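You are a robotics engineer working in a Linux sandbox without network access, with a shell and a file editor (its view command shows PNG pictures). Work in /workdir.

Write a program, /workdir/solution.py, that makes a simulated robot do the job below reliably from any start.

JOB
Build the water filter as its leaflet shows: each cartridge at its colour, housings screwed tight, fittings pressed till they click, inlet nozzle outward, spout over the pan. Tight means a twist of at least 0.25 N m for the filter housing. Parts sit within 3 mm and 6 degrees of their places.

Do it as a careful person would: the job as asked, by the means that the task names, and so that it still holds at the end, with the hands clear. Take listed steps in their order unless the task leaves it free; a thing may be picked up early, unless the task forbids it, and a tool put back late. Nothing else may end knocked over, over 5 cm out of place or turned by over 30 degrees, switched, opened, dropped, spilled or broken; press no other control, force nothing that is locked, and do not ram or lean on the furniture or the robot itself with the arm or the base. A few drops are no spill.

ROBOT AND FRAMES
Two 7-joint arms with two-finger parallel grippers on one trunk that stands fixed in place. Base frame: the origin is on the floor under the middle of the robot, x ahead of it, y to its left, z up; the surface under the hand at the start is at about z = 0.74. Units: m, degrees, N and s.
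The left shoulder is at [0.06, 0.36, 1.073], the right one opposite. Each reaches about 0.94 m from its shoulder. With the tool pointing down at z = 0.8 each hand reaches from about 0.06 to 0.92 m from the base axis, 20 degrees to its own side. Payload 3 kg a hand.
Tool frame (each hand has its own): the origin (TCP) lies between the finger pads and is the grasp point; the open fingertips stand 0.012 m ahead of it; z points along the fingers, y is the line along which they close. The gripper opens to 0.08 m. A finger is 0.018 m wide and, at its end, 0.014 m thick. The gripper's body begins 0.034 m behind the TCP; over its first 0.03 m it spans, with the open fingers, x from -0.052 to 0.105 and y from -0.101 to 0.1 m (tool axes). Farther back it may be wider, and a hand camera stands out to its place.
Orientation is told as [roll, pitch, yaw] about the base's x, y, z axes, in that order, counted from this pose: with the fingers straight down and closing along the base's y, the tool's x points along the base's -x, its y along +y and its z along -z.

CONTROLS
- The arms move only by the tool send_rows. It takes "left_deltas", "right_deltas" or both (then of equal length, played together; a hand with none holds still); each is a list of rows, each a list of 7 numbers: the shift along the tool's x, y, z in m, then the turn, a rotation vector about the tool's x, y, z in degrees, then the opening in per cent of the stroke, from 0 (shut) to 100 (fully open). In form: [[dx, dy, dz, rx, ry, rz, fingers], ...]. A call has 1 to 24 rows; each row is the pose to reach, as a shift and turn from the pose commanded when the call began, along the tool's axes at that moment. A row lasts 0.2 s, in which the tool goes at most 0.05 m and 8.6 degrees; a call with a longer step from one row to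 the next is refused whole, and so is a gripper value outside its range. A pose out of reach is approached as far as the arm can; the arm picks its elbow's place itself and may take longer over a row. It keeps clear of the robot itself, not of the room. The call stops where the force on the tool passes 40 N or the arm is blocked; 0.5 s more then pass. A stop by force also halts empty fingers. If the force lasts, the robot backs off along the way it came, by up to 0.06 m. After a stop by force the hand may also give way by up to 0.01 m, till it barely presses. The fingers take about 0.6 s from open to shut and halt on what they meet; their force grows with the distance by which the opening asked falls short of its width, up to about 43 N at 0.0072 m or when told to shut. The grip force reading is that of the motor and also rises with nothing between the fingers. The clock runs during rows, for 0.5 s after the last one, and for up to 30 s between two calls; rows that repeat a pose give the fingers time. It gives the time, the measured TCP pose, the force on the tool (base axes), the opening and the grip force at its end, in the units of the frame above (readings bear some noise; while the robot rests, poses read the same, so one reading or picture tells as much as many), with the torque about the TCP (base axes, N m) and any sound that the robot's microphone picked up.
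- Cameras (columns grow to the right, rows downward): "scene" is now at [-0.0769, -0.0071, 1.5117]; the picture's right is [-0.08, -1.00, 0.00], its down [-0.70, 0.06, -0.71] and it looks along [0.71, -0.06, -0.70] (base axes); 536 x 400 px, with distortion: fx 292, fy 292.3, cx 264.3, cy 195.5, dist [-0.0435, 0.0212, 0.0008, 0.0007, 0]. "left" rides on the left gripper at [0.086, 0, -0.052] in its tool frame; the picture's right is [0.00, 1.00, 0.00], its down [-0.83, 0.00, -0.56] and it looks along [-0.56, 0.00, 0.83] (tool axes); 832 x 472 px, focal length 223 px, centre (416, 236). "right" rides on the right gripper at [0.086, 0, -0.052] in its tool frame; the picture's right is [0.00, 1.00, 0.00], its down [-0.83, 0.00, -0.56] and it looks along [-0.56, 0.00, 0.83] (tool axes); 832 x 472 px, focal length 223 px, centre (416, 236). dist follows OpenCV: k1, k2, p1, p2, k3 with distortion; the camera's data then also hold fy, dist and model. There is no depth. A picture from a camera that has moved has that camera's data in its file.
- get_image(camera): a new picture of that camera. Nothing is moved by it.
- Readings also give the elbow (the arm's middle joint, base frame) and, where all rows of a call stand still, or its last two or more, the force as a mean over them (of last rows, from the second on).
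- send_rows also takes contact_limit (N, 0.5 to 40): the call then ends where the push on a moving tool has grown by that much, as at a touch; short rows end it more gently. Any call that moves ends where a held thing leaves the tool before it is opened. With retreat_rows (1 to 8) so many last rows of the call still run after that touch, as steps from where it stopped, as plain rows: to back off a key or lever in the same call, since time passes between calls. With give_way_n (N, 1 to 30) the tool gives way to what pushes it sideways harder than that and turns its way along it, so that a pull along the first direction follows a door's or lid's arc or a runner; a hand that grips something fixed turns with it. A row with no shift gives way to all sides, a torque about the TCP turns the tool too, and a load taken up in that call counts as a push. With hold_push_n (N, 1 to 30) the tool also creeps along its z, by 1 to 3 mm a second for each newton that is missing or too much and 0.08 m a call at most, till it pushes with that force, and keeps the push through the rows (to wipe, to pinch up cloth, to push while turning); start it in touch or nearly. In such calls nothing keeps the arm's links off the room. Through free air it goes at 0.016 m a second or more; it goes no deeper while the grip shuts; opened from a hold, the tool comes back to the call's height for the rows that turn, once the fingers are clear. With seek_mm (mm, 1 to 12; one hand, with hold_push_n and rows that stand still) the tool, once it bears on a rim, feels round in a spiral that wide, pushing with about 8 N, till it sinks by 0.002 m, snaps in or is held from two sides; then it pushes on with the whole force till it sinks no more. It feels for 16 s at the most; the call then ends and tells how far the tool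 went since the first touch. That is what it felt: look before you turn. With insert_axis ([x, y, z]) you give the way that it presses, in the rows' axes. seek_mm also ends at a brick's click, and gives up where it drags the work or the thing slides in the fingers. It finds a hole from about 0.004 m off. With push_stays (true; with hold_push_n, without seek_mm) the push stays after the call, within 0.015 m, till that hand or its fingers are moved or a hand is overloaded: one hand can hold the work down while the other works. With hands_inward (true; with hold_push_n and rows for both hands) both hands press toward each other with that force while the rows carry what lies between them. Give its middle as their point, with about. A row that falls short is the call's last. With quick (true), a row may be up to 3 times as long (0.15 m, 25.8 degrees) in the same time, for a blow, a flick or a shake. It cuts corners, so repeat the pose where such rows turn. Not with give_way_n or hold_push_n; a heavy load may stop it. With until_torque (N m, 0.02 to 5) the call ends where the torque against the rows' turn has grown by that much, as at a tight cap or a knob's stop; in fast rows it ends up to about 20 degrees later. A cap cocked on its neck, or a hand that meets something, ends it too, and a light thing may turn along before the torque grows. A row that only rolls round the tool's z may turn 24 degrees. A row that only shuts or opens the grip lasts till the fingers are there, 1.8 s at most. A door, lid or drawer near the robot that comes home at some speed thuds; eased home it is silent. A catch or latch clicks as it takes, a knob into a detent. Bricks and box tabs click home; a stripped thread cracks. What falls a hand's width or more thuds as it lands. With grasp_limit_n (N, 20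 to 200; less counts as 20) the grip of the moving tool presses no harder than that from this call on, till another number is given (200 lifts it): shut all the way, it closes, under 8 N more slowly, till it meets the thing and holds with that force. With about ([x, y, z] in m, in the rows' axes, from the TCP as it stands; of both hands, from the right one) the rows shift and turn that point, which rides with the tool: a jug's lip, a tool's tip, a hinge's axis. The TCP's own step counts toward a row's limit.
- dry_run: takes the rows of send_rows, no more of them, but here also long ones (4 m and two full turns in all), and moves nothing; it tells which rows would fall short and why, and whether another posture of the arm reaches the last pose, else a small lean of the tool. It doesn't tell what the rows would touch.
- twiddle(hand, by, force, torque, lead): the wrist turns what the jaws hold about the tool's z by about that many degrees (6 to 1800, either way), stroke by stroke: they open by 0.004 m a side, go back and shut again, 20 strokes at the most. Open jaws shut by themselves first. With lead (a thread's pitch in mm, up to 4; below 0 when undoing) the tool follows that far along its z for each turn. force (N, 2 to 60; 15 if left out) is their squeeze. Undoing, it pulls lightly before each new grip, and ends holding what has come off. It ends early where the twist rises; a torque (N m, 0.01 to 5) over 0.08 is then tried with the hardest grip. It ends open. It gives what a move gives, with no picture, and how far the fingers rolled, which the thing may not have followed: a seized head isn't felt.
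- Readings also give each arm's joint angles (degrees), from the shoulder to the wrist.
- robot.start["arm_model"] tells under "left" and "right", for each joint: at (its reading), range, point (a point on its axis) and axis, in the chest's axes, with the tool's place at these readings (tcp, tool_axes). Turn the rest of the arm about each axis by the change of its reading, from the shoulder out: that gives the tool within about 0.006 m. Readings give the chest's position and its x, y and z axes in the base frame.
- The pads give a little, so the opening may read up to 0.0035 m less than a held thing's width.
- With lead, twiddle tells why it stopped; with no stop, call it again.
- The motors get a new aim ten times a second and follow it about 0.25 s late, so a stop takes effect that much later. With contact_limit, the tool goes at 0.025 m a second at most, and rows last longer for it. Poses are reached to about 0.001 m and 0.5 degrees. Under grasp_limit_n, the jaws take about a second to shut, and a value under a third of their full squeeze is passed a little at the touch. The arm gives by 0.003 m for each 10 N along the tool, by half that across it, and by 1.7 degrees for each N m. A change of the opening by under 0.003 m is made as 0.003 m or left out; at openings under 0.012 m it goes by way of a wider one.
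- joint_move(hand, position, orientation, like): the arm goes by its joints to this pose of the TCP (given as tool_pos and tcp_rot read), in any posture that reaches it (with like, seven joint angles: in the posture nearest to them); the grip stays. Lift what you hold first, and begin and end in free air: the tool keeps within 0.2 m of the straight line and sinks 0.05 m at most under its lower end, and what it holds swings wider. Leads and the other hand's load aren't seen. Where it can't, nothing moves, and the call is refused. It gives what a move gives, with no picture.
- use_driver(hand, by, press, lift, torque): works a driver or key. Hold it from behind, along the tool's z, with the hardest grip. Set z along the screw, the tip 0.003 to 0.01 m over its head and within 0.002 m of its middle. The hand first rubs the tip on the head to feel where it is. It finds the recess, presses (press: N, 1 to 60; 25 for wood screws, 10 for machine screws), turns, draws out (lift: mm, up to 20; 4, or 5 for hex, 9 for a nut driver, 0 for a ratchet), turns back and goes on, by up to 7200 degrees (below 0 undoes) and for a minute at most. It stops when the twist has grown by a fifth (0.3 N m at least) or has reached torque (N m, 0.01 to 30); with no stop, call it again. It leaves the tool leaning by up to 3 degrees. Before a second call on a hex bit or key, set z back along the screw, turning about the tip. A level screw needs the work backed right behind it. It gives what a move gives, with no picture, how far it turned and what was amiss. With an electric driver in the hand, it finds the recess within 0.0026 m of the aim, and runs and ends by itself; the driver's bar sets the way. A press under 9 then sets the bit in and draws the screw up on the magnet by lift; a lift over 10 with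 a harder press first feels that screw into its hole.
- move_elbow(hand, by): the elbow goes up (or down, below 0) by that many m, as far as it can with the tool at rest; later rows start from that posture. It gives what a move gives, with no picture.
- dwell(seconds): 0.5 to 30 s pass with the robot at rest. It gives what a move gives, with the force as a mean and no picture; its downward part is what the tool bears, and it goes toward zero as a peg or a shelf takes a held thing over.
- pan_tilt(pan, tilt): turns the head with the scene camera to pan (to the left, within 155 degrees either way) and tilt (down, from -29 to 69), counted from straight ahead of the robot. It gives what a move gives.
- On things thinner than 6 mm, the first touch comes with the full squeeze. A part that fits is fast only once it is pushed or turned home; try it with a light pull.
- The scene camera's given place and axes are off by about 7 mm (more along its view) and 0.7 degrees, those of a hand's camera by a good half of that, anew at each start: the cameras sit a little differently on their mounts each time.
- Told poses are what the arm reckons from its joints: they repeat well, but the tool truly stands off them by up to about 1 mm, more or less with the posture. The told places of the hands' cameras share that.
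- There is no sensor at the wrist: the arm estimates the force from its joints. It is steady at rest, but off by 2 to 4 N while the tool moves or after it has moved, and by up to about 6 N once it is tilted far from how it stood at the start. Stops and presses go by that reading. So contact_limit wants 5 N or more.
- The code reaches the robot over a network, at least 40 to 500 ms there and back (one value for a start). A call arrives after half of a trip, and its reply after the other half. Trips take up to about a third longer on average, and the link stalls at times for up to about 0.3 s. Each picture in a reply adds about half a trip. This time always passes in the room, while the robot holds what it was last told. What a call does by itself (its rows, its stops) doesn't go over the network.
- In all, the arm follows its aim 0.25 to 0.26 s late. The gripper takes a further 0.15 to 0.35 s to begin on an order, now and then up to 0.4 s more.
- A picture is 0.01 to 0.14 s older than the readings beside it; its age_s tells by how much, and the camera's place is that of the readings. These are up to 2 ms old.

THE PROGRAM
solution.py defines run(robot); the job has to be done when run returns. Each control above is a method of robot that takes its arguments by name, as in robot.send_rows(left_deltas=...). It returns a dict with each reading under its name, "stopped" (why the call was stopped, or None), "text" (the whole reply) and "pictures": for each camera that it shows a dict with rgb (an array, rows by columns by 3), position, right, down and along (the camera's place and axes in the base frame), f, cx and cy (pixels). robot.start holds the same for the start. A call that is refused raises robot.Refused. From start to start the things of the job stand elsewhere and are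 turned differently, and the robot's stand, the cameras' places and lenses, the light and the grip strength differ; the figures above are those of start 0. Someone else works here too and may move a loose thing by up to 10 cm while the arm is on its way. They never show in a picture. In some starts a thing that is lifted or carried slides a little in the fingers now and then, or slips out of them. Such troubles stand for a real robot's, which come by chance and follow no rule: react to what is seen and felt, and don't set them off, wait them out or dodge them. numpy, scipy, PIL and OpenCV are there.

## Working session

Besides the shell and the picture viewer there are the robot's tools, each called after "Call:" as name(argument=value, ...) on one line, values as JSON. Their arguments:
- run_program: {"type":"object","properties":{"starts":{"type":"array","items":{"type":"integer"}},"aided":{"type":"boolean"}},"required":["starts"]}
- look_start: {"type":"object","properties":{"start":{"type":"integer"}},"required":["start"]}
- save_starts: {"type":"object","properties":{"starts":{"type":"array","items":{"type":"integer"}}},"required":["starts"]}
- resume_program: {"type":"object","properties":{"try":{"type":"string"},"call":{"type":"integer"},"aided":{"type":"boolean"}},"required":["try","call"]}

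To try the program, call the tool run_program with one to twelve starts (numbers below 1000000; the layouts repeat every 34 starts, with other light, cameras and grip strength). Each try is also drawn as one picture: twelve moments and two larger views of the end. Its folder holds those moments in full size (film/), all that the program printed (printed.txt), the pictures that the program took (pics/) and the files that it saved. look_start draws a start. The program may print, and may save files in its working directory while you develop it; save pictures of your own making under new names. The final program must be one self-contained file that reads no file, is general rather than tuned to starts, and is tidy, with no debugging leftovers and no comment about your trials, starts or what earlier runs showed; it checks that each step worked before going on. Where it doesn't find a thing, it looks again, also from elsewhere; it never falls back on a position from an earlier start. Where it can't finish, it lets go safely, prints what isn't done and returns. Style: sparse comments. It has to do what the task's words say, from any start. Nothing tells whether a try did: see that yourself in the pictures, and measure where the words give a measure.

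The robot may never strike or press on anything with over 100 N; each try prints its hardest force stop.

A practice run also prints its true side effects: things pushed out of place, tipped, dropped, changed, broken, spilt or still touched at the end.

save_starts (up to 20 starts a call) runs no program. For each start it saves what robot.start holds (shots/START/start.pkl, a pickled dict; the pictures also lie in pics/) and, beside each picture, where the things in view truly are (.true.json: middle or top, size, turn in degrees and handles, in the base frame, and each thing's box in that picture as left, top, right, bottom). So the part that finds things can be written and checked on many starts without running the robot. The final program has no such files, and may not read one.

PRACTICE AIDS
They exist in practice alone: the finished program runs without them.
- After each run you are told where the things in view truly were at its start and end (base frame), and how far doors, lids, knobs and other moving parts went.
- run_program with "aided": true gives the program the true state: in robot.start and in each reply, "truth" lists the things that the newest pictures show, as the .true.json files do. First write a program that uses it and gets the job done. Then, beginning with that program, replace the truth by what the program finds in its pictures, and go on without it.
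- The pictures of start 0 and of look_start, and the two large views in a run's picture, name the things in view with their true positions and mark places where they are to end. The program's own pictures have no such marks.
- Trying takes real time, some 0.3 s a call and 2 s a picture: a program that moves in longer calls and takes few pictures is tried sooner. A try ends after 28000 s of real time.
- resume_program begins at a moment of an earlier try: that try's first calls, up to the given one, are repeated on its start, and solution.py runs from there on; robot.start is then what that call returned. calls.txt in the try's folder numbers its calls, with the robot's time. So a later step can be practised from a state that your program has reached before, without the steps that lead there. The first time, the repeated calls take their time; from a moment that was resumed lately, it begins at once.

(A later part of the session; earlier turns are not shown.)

```bash
cd /workdir; cat src/i_job.py src/b_models.py
```

```text
# The leaflet's steps, and the way through them.


class Seat:
    """Where a part belongs. Counted from there in mm, it comes in from entry, is in below inside, and is let go of at hold.

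    The shut hand may sink lower than that.
    """

    def __init__(self, kind, at, z, entry, inside, snaps=False, hold=0, yaws=(0,)):
        self.kind, self.pose, self.snaps, self.yaws = kind, kind.standing(*at, z), snaps, np.array(yaws)
        self.entry, self.inside, self.hold = entry / 1e3, inside / 1e3, hold / 1e3
        self.sink = 0.015 if kind is RING else 0.0012 * snaps

    def targets(self):
        return np.vstack([self.kind.alike(pose) for pose in lifted(self.pose, self.hold) @ turn(Z, self.yaws)])

    def misfit(self, part):
        """How far a part is beside and above this seat, and by how many degrees it is askew."""
        offset = place(part.pose) - place(self.pose)
        return norm(offset[:2]), offset[2], mismatch(self.kind, self.targets(), part.pose)[1].min()

    def has(self, part):
        """Whether the part is in this seat, though maybe not home."""
        limits = 0.003 + self.kind.radius / 6, min(self.entry, 0.02), 45 if part.fast else 20
        return np.all(np.less(self.misfit(part), (0.018, 0.02, 35) if self.kind is RING else limits))

    def is_home(self, part, slack):
        if self.snaps or self.kind is HOUSING and not part.fast:
            return part.fast
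        limits = 0.0025, min(0.004, self.entry / 2), max(3, np.degrees(0.002 / self.kind.radius))
        return np.all(np.less(self.misfit(part), np.multiply(limits, slack + (part.fast and not self.hold))))


STEPS = [[Seat(LINK, (-50, 92), 782.3, 11, 5, True), Seat(LINK, (-50, 26), 782.3, 11, 5, True), Seat(SIEVE, (-50, 150), 779.5, 16, 5)],
         [Seat(STOPPER, (-50, -24), 782.3, 11, 6, True), Seat(VALVE, (-50, -66), 781.5, 12, 7.5, True), Seat(ELBOW, (-50, 150), 780, 27, 8, True)],
         [Seat(COLLAR, (45, -135), 779.5, 20, 12), Seat(KNOB, (-50, -66), 803, 13.5, 7, True), Seat(PAN, (-40, -135), 779.7, 7, 2.2)],
         [*[Seat(RING, at, 779.5, 30, 30, hold=28) for at in BOSSES], Seat(GRID, (-40, -135), 782, 17.5, 7)],
         [Seat(kind, at, 791.3, 20.5, 9) for kind, at in zip(CARTRIDGES, BOSSES)],
         [Seat(HOUSING, at, 783.5, 106, 12, hold=7.5) for at in BOSSES],
         [Seat(SPOUT, (45, -135), 782.2, 17, 4, True)]]
SPOUT_STAND = Seat(SPOUT, (154.7, -184.8), 751, 18.5, 5.5, yaws=range(0, 360, 15))
STAGES = 'direct', 'stand', 'fetch'
PAN_FRAME = np.array([-0.04, -0.135, 0.78])
SPOTS = np.array([PAN_FRAME, *itertools.product((-0.16, -0.23), np.arange(-0.36, 0.5, 0.06), [TABLE])])


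class Job(Worker):
    def where(self, part):
        return self.arm.pose @ part.pose if part.held else part.pose

    def resting(self, part, seat, poses, extra=0.0):
        """Free places on a level top for a part turned like these poses, with costs. Large parts await their turn at the sides."""
        kind, others, waits = part.kind, self.bench.known(part)[len(FIXED):], part.kind is not seat.kind
        turned = (turn(Z, np.arange(0, 360, 30))[:, None] @ frame(poses[:, :3, :3])).reshape(-1, 4, 4)
        turned = lifted(turned, 0.0003 - apply(turned, kind.cloud.points)[..., 2].min(1))
        upright, way = (abs(turned[:, 2, 2]) > 0.95).all(), norm((SPOTS - place(self.where(part)))[:, :2])
        costs = 2 * way + 3 * norm(SPOTS - place(seat.pose)) + waits * (3 * (kind in LARGE) * (abs(SPOTS[:, 1]) < 0.28) + 5 * (way < 0.08))
        costs[0] = costs.min() if upright and kind.radius < 0.036 and not waits else np.inf
        costs[distance(others + BOARD[:1], SPOTS + Z * 0.02) < min(kind.radius, 0.055) + 0.005] = np.inf
        costs += 30 * np.maximum(kind.radius + 0.04 - distance(others + ROOM[1:], SPOTS), 0)
        best = leading(SPOTS[:, 1] > 0.03, costs, 2)
        targets = (shift(SPOTS[best])[:, None] @ turned).reshape(-1, 4, 4)
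        costs = np.repeat(costs[best] - costs.min(), len(turned)) + np.resize(extra, len(targets))
        costs += 0.7 * (1 + targets[:, 0, 2]) * (not upright)
        free = kind.cloud.clearance(targets, others + BOARD[:1] + ROOM[1:]) > 0.012
        targets, costs = targets[free], costs[free]
        if upright:
            return targets, costs
        return np.vstack([lifted(targets, drop) for drop in (0, 0.004, 0.009)]), np.concatenate([costs, costs + 1, costs + 2.5])

    def direct(self, part, seat, obstacles):
        """A plan that takes the part to its seat in one go."""
        plan = abs(part.pose[2, 2]) > 0.9 and Planner(part, obstacles, self.arms, 22).best(seat.targets(), 0, 3, seat.sink)
        return plan or Planner(part, obstacles, self.arms).best(seat.targets(), 0, 1, seat.sink)

    def stand(self, part, seat, obstacles):
        """A plan that stands the part up where there is room to take it from above."""
        if part.kind is SPOUT:
            return seat.kind is SPOUT and not SPOUT_STAND.has(part) and self.direct(part, SPOUT_STAND, obstacles)
        goals = self.resting(part, seat, np.array([SAME, turn(X, 180)][:1 + part.kind.ends]))
        plan = abs(part.pose[2, 2]) > 0.9 and Planner(part, obstacles, self.arms, 22).best(*goals)
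        return plan or Planner(part, obstacles, self.arms).best(*goals)

    def fetch(self, part, seat, obstacles):
        """A plan that lays the part on its side on the front of the table, or so nearly that it tips over by itself."""
        kind, up = part.kind, part.pose[2, :3]
        if abs(up[2]) > 0.7:
            sides = kind.flats if kind.turns else circle(1, 1, 8)
            slants = (0,) if kind in LARGE else (0, 0.5)
            poses = np.array([swing(unit(side + slant * up), Z) for slant in slants for side in sides])
            extra = 3 * abs(poses[:, 2, 2]) + 3 * (kind is SPOUT) * (poses[:, 2, 1] > 0)
            return Planner(part, obstacles, self.arms).best(*self.resting(part, seat, poses, extra))
        goals = self.resting(part, seat, kind.levelled(part.pose)[None])
        plan = Planner(part, obstacles, self.arms, 55).best(*goals)
        if not (plan and plan.cost < 4.5):
            return Planner(part, obstacles, self.arms, 55, rough=True).best(*goals) or plan
        return plan

    def stages(self, part, seat):
        """The stages that would bring a part on toward the seat, or out of the way if it isn't its turn."""
        upright = part.pose[2, 2] > 0.7 or part.kind.ends and part.pose[2, 2] < -0.7
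        if part.kind is not seat.kind:
            return STAGES[1:] if upright or part.kind in LARGE else STAGES[2:]
        return STAGES[:1] if part.stage == 'stand' and upright else STAGES[:2] if part.stage == 'fetch' else STAGES

    def best_move(self, parts, seat, without=(), more=()):
        """A good plan of the earliest stage that has one, or else the cheapest; as if some parts were gone, or more solids there."""
        plans = []
        for k, stage in enumerate(STAGES):
            for part in (p for p in parts if stage in self.stages(p, seat)):
                plan = getattr(self, stage)(part, seat, self.bench.known(part, *without) + list(more))
                if plan:
                    plan.cost, plan.stage = plan.cost + 4 * k, stage
                    plans.append(plan)
            if any(plan.cost < 4 * k + 8 for plan in plans):
                break
        return min(plans, key=lambda plan: plan.cost, default=None)

    def make_room(self, parts, seat, depth=0):
        """A plan that moves aside something that keeps the hand from these parts, or from the seat."""
        points = np.array([place(p.pose) + Z * 0.04 for p in parts] + [place(seat.pose)])
        near = sorted(self.bench.loose(*parts), key=lambda other: distance(other.solids(), points).min())[:6]
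        if not self.best_move(parts, seat, near):
            return None
        suspects = next(([other] for other in near if self.best_move(parts, seat, [other])), near[:3])
        plan = next(filter(None, (self.best_move([other], seat) for other in suspects)), None)
        return plan or not depth and self.make_room(suspects[:1], seat, 1)

    def in_the_way(self, parts, seat):
        """Loose parts that lie on the seat, or that would be shut in behind the filter once it stands tall."""
        loose = self.bench.loose(*parts)
        yield from (p for p in loose if seat.kind.cloud.clearance(seat.pose, p.solids())[0] < 0.002)
        tall = [solid for later in STEPS[5] for solid in moved(later.pose, HOUSING.solids)]
        for part in (p for p in loose if seat.kind in CARTRIDGES and p.kind in (HOUSING, SPOUT) and p.pose[0, 3] > 0.08):
            if abs(part.pose[1, 3]) < 0.3 and not SPOUT_STAND.has(part) and not self.best_move([part], seat, self.bench.loose(), tall):
                yield part

    def move(self, parts, seat):
        """Take one of the parts a stage nearer to the seat, or first what is in the way."""
        choices = itertools.chain(([other] for other in self.in_the_way(parts, seat)), [parts])
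        plan = next(filter(None, (self.best_move(some, seat) or self.make_room(some, seat) for some in choices)), None)
        if not plan:
            for part in parts:
                self.study(part)
            raise Trouble(f"the {seat.kind.name} can't be got at")
        self.take(plan)
        plan.part.stage = plan.stage
        if plan.stage == 'direct':
            self.insert(seat)
        elif plan.stage == 'stand' and plan.part.kind is SPOUT:
            self.insert(SPOUT_STAND)
        else:
            self.set_down(*plan.goals)

    def advance(self, seat, slack):
        """Do the next thing toward filling a seat."""
        for part in self.bench.missing():
            if part.last is not None and part.pose is None:
                self.search(part)
                part.last = None
        parts = [p for p in self.bench.loose() if p.kind is seat.kind]
        part = next((p for p in parts if seat.has(p)), None)
        if not parts:
            self.search(self.bench.missing(seat.kind)[0])
        elif not part:
            self.move(parts, seat)
        elif seat.is_home(part, slack):
            askew = self.bearing(seat, part) if seat.kind in HANDLES else 0
            if abs(askew) > 3 * slack:
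                return self.swivel(seat, part, askew)
            part.seat = seat
            self.review(seat)
        elif seat.kind is HOUSING and part.pushes < 4:
            self.screw(seat, part)
        elif seat.kind is RING and part.pushes < 4 and seat.misfit(part)[0] > (0.003, 0.001)[part.pushes % 2] and seat.misfit(part)[1] > 0.005:
            self.centre(seat, part)
        elif part.pushes < (5 if seat.kind is RING else 2 * seat.snaps):
            self.press(seat, part)
        else:
            self.move([part], seat)

    def review(self, seat):
        """Before the housings go on and at the end, see that what only rests in its seat is still there."""
        kinds = CARTRIDGES if seat.kind in CARTRIDGES else [PAN, GRID] * (seat.kind is SPOUT)
        parts = [p for p in self.bench.placed() if p.seat and p.kind in kinds]
        if parts and len(parts) == len(kinds):
            middle = np.mean([place(p.pose) for p in parts], 0)
            self.audit(self.observe(middle, 0.04 * len(parts), 2, [], *parts), parts)

    def recover(self, seat=None):
        """Put down what is held, on a stand, on a free place or else right below, and go up."""
        arm = self.arm
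        for remedy in range(0 if seat else 2, 4):
            try:
                pose = arm.load and arm.load.kind.levelled(self.where(arm.load))
                if arm.load and remedy == 0 and arm.load.kind is SPOUT and pose[2, 2] > 0.7:
                    self.insert(SPOUT_STAND)
                elif arm.load and remedy == 1:
                    self.set_down(*self.resting(arm.load, seat, pose[None]))
                elif arm.load and remedy > 1:
                    arm.slide(lifted(arm.pose, TABLE - arm.pose[2, 3]), 0.004, contact_limit=5)
                    self.release().lose()
                if not arm.load:
                    return arm.escape(self.obstacles())
            except Trouble:
                continue

    def reconsider(self, seat, thorough):
        """After repeated trouble, look afresh at the loose parts round the seat, or at all of them."""
        self.park()
        for part in self.bench.loose():
            if thorough:
                part.lose()
            elif norm(place(part.pose) - place(seat.pose)) < part.kind.radius + 0.07:
                self.study(part)
        if thorough:
            self.bench.take_stock(self.survey())

    def empty_seats(self):
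        """The seats that are still to be filled, step by step."""
        filled = [part.seat for part in self.bench.parts]
        return list(filter(None, ([seat for seat in step if seat not in filled] for step in STEPS)))

    def build(self):
        tries, troubles = collections.Counter(), collections.Counter()
        while self.empty_seats():
            seat = min(self.empty_seats()[0], key=lambda seat: tries[seat] // 12)
            tries[seat] += 1
            if tries[seat] > 36:
                raise Trouble(f"the {seat.kind.name} can't be fitted")
            try:
                if troubles[seat] >= 4:
                    troubles[seat] = 0
                    self.reconsider(seat, tries[seat] > 10)
                self.advance(seat, 1 + max(tries[seat] - 5, 0) / 12)
            except (Trouble, ValueError):
                troubles[seat] += 1
                self.recover(seat)


def run(robot):
    job = Job(robot)
    try:
        job.begin(robot)
        job.build()
    except Trouble as trouble:
        print('Stopped:', trouble)
    finally:
        job.recover()
    try:
        job.park()
    except Trouble:
        print("The arm couldn't be drawn back.")
    if job.empty_seats():
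        print('Not fitted:', ', '.join(seat.kind.name for step in job.empty_seats() for seat in step))


# The things. Places are in the frame of the filter's base: origin under its middle, z from the floor.

TABLE = 0.740
BOSSES = [(40, 125), (40, 40), (40, -45)]
RING_STANDS = [(-45, 340), (-45, 250), (50, -365)]


def tray(x, y, wall, zs, colour, at=(0, 0)):
    sides = [block((s * (x - wall), s * x), (-y, y), zs, colour) for s in (-1, 1)]
    sides += [block((wall - x, x - wall), (s * (y - wall), s * y), zs, colour) for s in (-1, 1)]
    return moved(shift(at[0] / 1e3, at[1] / 1e3, 0), sides)


SOCKETS = [post(780, 793, 18.5, 'grey', 12, (-50, 150)),
           *[post(780, 791.3, 16.5, 'grey', 8.6, (-50, y)) for y in (110, 74, 44, 8, -24)],
           post(780, 791.4, 21.6, 'grey', 12.5, (-50, -66)), post(780, 797, 18.4, 'grey', 8.8, (45, -135)),
           *tray(34, 32, 3, (780, 784.4), 'grey', (-40, -135))]
MOUNTS = [solid for at in BOSSES for solid in (post(780, 791.7, 42.4, 'white', at=at), post(791.7, 808, 12.7, 'white', at=at))]
LABELS = [block((-5.75, 5.75), (y - 27.5, y + 27.5), (779.9, 780.3), colour)
          for (_, y), colour in zip(BOSSES, ('white', 'black', 'orange'))]
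SLAB = [block((-81, 81), (-176, 176), (749, 779), 'any'), block((-79, 79), (-174, 174), (770, 780), 'pale')]
BOARD = [block((-90, 180), (-421, 421), (700, 749), 'board'),
         *[post(749, 760.5, 21, 'board', 8, (143, y)) for y in (128, 92, 48, 12, -45)],
         post(749, 761.2, 25, 'board', 12, (143, -110)), post(749, 767.5, 18, 'board', 8, (154.7, -184.8)),
         *[solid for (x, y), d, w in [(at, 42.6, 28) for at in RING_STANDS] + [((135, -330), 18, 18)]
           for solid in (post(749, 760, d, 'board', at=(x, y)), block((x - 5, x + 5), (y - w, y + w), (749, 758), 'board'))]]
MARKS = SOCKETS + LABELS + BOARD[1:8]
ROOM = [block((-383, 500), (-660, 640), (600, 740), 'table'),
        block((0, 30), (-900, 900), (0, 310), 'any').moved(shift(0.239, 0, TABLE) @ turn(Y, 30)),
        block((-600, 600), (635, 800), (0, 2000), 'any'),
        block((-74, 169), (-660, -441), (740, 820), 'any'), block((-107, 202), (-660, -474), (740, 840), 'any'),
        *[post(740, 820, 66, 'any', at=(x, -474)) for x in (-74, 169)], block((-900, -383), (-900, 900), (600, 739), 'black')]
FIXED = ROOM + BOARD + SLAB + SOCKETS + MOUNTS + LABELS


def fingers(gap):
    g = gap * 500
    return [block((-x, x), (s * (g + y0), s * (g + y1)), zs, 'any') for s in (-1, 1) for x, y0, y1, zs in
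            ((9, 0, 14, (-7, 12)), (10, 4, 19, (-14, -7)), (10.5, 5, 23, (-22, -14)), (10.5, 5, 26.5, (-40, -22)))]


def pads(gap):
    return [block((-9, 9), (s * gap * 500, s * (gap * 500 + 9)), (-5.2, 8.9), 'black') for s in (-1, 1)]


PALM = [block((-19, 19), (-99, 99), (-55, -41), 'any'), block((-23, 23), (-102, 102), (-112, -50), 'any'),
        block((-14, 14), (-93, 93), (-42, -34), 'any'), block((-31, 31), (-60, 60), (-112, -62), 'any'),
        block((-52, 0), (-19, 19), (-82, -46), 'any'),
        block((-10, 10), (-16, 16), (-26, -3.5), 'any').moved(shift(0.086, 0, -0.052) @ turn(Y, -34.3)),
        rod((28, 0, -95), (90, 0, -70), 24, 'any'), post(-170, -110, 92, 'any'),
        *[rod((0, 0, -138), (40, y, -138), 50, 'any') for y in (-95, 95)]]
PALM_IN_VIEW = block((-19, 19), (-99, 99), (-55, -31), 'any')


def sphere_points(n):
    k = np.arange(n) + 0.5
    z, a = 1 - 2 * k / n, k * np.pi * (3 - 5 ** 0.5)
    return np.c_[np.sqrt(1 - z * z) * np.cos(a), np.sqrt(1 - z * z) * np.sin(a), z]


DIRECTIONS = sphere_points(160)


class Kind:
    """What a part looks like and how it can be held. It is written upright on z = 0 and kept about its middle.

    turns is how many places round z look alike (0: all); with ends, it is the same upside down; one of flats is up when it lies.
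    A grip is two ends of the line that the pads press on, the width there, and the closing axis (None: any across z).
    tips are grips that only do for carrying it somewhere, look is its shape to the eye where the solids are too rough for that.
    key is the colour that gives it away, upright how much likelier it stands than not, homes the stands made for it.
    """

    def __init__(self, name, solids, grips=(), key='', turns=0, ends=False, flats=(X, -X), upright=0.0, homes=(), tips=(), look=()):
        self.name, self.key, self.turns, self.ends, self.flats, self.upright = name, key, turns, ends, unit(np.array(flats)), upright
        heights = np.vstack([s.outline(X, 1)[0] for s in solids])[:, 2]
        self.middle = (heights.min() + heights.max()) / 2
        self.solids = moved(shift(0, 0, -self.middle), solids)
        self.grips, self.tips = ([(np.array(line) / 1e3 - Z * self.middle, width / 1e3, axis) for line, width, axis in g] for g in (grips, tips))
        self.homes = [self.standing(*home) for home in homes]
        self.seen = moved(shift(0, 0, -self.middle), look) or [s for s in self.solids if s.colour != 'clear']
        step = np.sqrt(sum(norm(s.patches(0.01)[1]).sum() for s in self.seen) / 300)
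        pieces = [(*s.patches(step), s.colour) for s in self.seen]
        points, areas = np.vstack([p for p, _, _ in pieces]), np.vstack([a for _, a, _ in pieces])
        outer = distance(self.seen, points + unit(areas) * 3e-4) > 0
        self.points, self.areas = points[outer].astype(np.float32), areas[outer].astype(np.float32)
        self.colours = np.concatenate([[c] * len(p) for p, _, c in pieces])[outer]
        lifted = self.points + unit(self.areas) * 3e-4
        self.open_to = np.isinf(cast(self.seen, lifted, DIRECTIONS[:, None]))
        self.cloud = Cloud(self.solids, max(0.003, step))
        self.radius = norm(self.cloud.points).max()

    def standing(self, x, y, z, yaw=0):
        return shift(x / 1e3, y / 1e3, z / 1e3 + self.middle) @ turn(Z, yaw)

    def levelled(self, pose):
        """The nearest pose in which the part could stand or lie on a level top."""
        up = pose[2, :3]
        sides = self.flats if self.turns else [unit(up * (1, 1, 0))]
        return pose @ swing(max([Z, -Z, *sides], key=lambda side: side @ up), up)

    def alike(self, pose):
        """Poses in which the part looks the same."""
        poses = pose @ turn(Z, np.arange(0, 360, 360 / (self.turns or 12)))
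        return np.vstack([poses, poses @ turn(X, 180)]) if self.ends else poses

    def nearest(self, pose, other):
        """The pose that looks like the first and is turned least from the other."""
        pose = min(self.alike(pose), key=lambda T: norm(rotvec(T @ inverse(other))))
        return pose if self.turns else frame((swing(other[:3, 2], pose[:3, 2]) @ other)[:3, :3], place(pose))


def girth(z0, z1, width, axis=None):
    return ((0, 0, z0), (0, 0, z1)), width, axis


def endwise(height, y=0):
    return ((0, y - 2.5, height / 2), (0, y + 2.5, height / 2)), height, Z


def wall(way, slant):
    middle, along = way * 24.2 + Z * 2, unit(Z + way * slant) * 2
    return (middle - along, middle + along), 6.5, unit(way - Z * slant)


def cartridge(name, body, caps):
    return Kind(name + ' cartridge', [post(0, 4, 32.6, caps, 14.5), post(4, 91, 32, body, 14.5), post(91, 95, 32.6, caps, 14.5)],
                [girth(4, 91, 32)], body, ends=True)


ARCH = [(0, 0, 39.5), (0, 0, 122.5), (-3.5, 0, 135.5), (-13, 0, 146.5), (-26, 0, 151.2), (-62, 0, 152.5), (-74, 0, 149.5),
        (-83, 0, 140), (-85.8, 0, 128.5), (-85.9, 0, 111.5)]
SPOUT = Kind('spout', [post(0, 0.8, 6, 'metal'), post(0.8, 16.5, 7.9, 'metal'), post(16.5, 39.5, 18.1, 'metal'),
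                       *[rod(a, b, 9, 'metal') for a, b in zip(ARCH, ARCH[1:])]],
             [girth(42.5, 122.5, 9, Y), girth(42.5, 122.5, 9, X), (((0, 0, 117.5), (-4, 0, 137.5)), 9, Y)],
             'metal', turns=1, flats=[(0.02, side, -0.04) for side in (1, -1)], homes=[(154.7, -184.8, 751.5, 13)])
LINK = Kind('link tube', [*[post(*sizes, 'white', at=(0, y)) for y in (-18, 18) for sizes in ((0, 9, 8), (9, 29, 15.2), (29, 30.8, 11))],
                          rod((0, -18, 22.8), (0, 18, 22.8), 10.2, 'blue')],
            [girth(9, 29, 51.2, Y), (((0, -9, 22.8), (0, 9, 22.8)), 10.2, X), *[(((0, y, 9), (0, y, 29)), 15.2, X) for y in (-18, 18)]],
            'blue', turns=2, tips=[endwise(30.8, -18), endwise(30.8, 18), (((0, -9, 22.8), (0, 9, 22.8)), 10.2, Z),
                                   *[(((0, y, 9), (0, y, 17)), 15.2, Y) for y in (-18, 18)]])
SIEVE = Kind('inlet sieve', [post(0, 26, 11, 'red')], [girth(0, 26, 11)], 'red', ends=True, tips=[endwise(26)])
VALVE = Kind('tap valve', [post(0, 10.3, 12, 'brass'), post(10.3, 21.7, 17.6, 'brass'), post(21.7, 32, 7.5, 'brass')],
             [girth(10.3, 21.7, 17.6)], 'brass', tips=[endwise(32)])
STOPPER = Kind('flush stopper', [post(0, 9, 8, 'black'), post(9, 24.7, 15.6, 'black')], [girth(9, 24.7, 15.6)], 'black',
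               tips=[endwise(24.7)])
ELBOW = Kind('inlet elbow', [post(0, 28, 27, 'white', 20), post(28, 37.5, 27, 'white'), post(37.5, 40, 22.5, 'white'),
                             rod((0, 10, 32), (0, 27, 32), 13, 'white'), rod((0, 27, 32), (0, 30.7, 32), 11, 'red')],
             [girth(0, 37.5, 27), (((0, 8.6, 27), (0, 8.6, 37)), 44.2, Y)], 'white', turns=1,
             flats=[(side, -0.28, 0) for side in (1, -1)], upright=0.1, tips=[endwise(40)])
COLLAR = Kind('spout collar', [post(0, 5.5, 33, 'metal', 19.6), post(5.5, 9, 28, 'metal', 19.6)], [girth(0, 5.5, 33)],
              'metal', upright=0.15, homes=[(135, -330, 758)])
PAN = Kind('drip pan', [block((-27.4, 27.4), (-25.3, 25.3), (0, 2.5), 'black'), *tray(29.7, 27.6, 2.3, (0, 18), 'black')],
           [girth(0, 18, 56, Y), girth(0, 18, 60, X)], 'black', turns=2, upright=0.15)
KNOB = Kind('tap knob', [post(0, 11, 29.5, 'blue', 8), post(11, 15, 29.5, 'blue'), post(15, 17, 26.5, 'blue')],
            [girth(0, 15, 29.5)], 'blue', upright=0.15)
HOOP = circle(1, 1, 20) * 25.7 + Z * 2
RING = Kind('sealing ring', [post(0, 4, 54.4, 'black', 45.2)], [wall(way, slant) for way in circle(1, 1, 24) for slant in (0, 0.33, -0.33)],
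            'black', ends=True, homes=[(x, y, 758) for x, y in RING_STANDS],
            look=[rod(a, b, 5, 'black') for a, b in zip(HOOP, np.roll(HOOP, 1, 0))])
GRID = Kind('drip grid', [*[block((x - 2, x + 2), (-24, 24), (10, 12.5), 'metal') for x in range(-24, 25, 8)],
                          *[block((-26, 26), (s * 20, s * 23.5), (0, 10), 'metal') for s in (-1, 1)],
                          block((-10, 10), (-1.25, 1.25), (12.5, 24.5), 'metal')],
            [girth(12.5, 24.5, 2.5, Y), girth(0, 12.5, 48, Y)], 'metal', turns=2, upright=0.1)
CARTRIDGES = [cartridge('sediment', 'white', 'blue'), cartridge('carbon', 'black', 'white'), cartridge('mineral', 'orange', 'white')]
HOUSING = Kind('filter housing', [post(0, 14, 55.3, 'blue', 46), post(14, 104.4, 51, 'clear', 46),
                                  post(104.4, 118, 55.3, 'blue'), post(118, 121, 51, 'blue')],
               [girth(104.4, 118, 55.3), girth(22, 103, 51)], 'blue')
```

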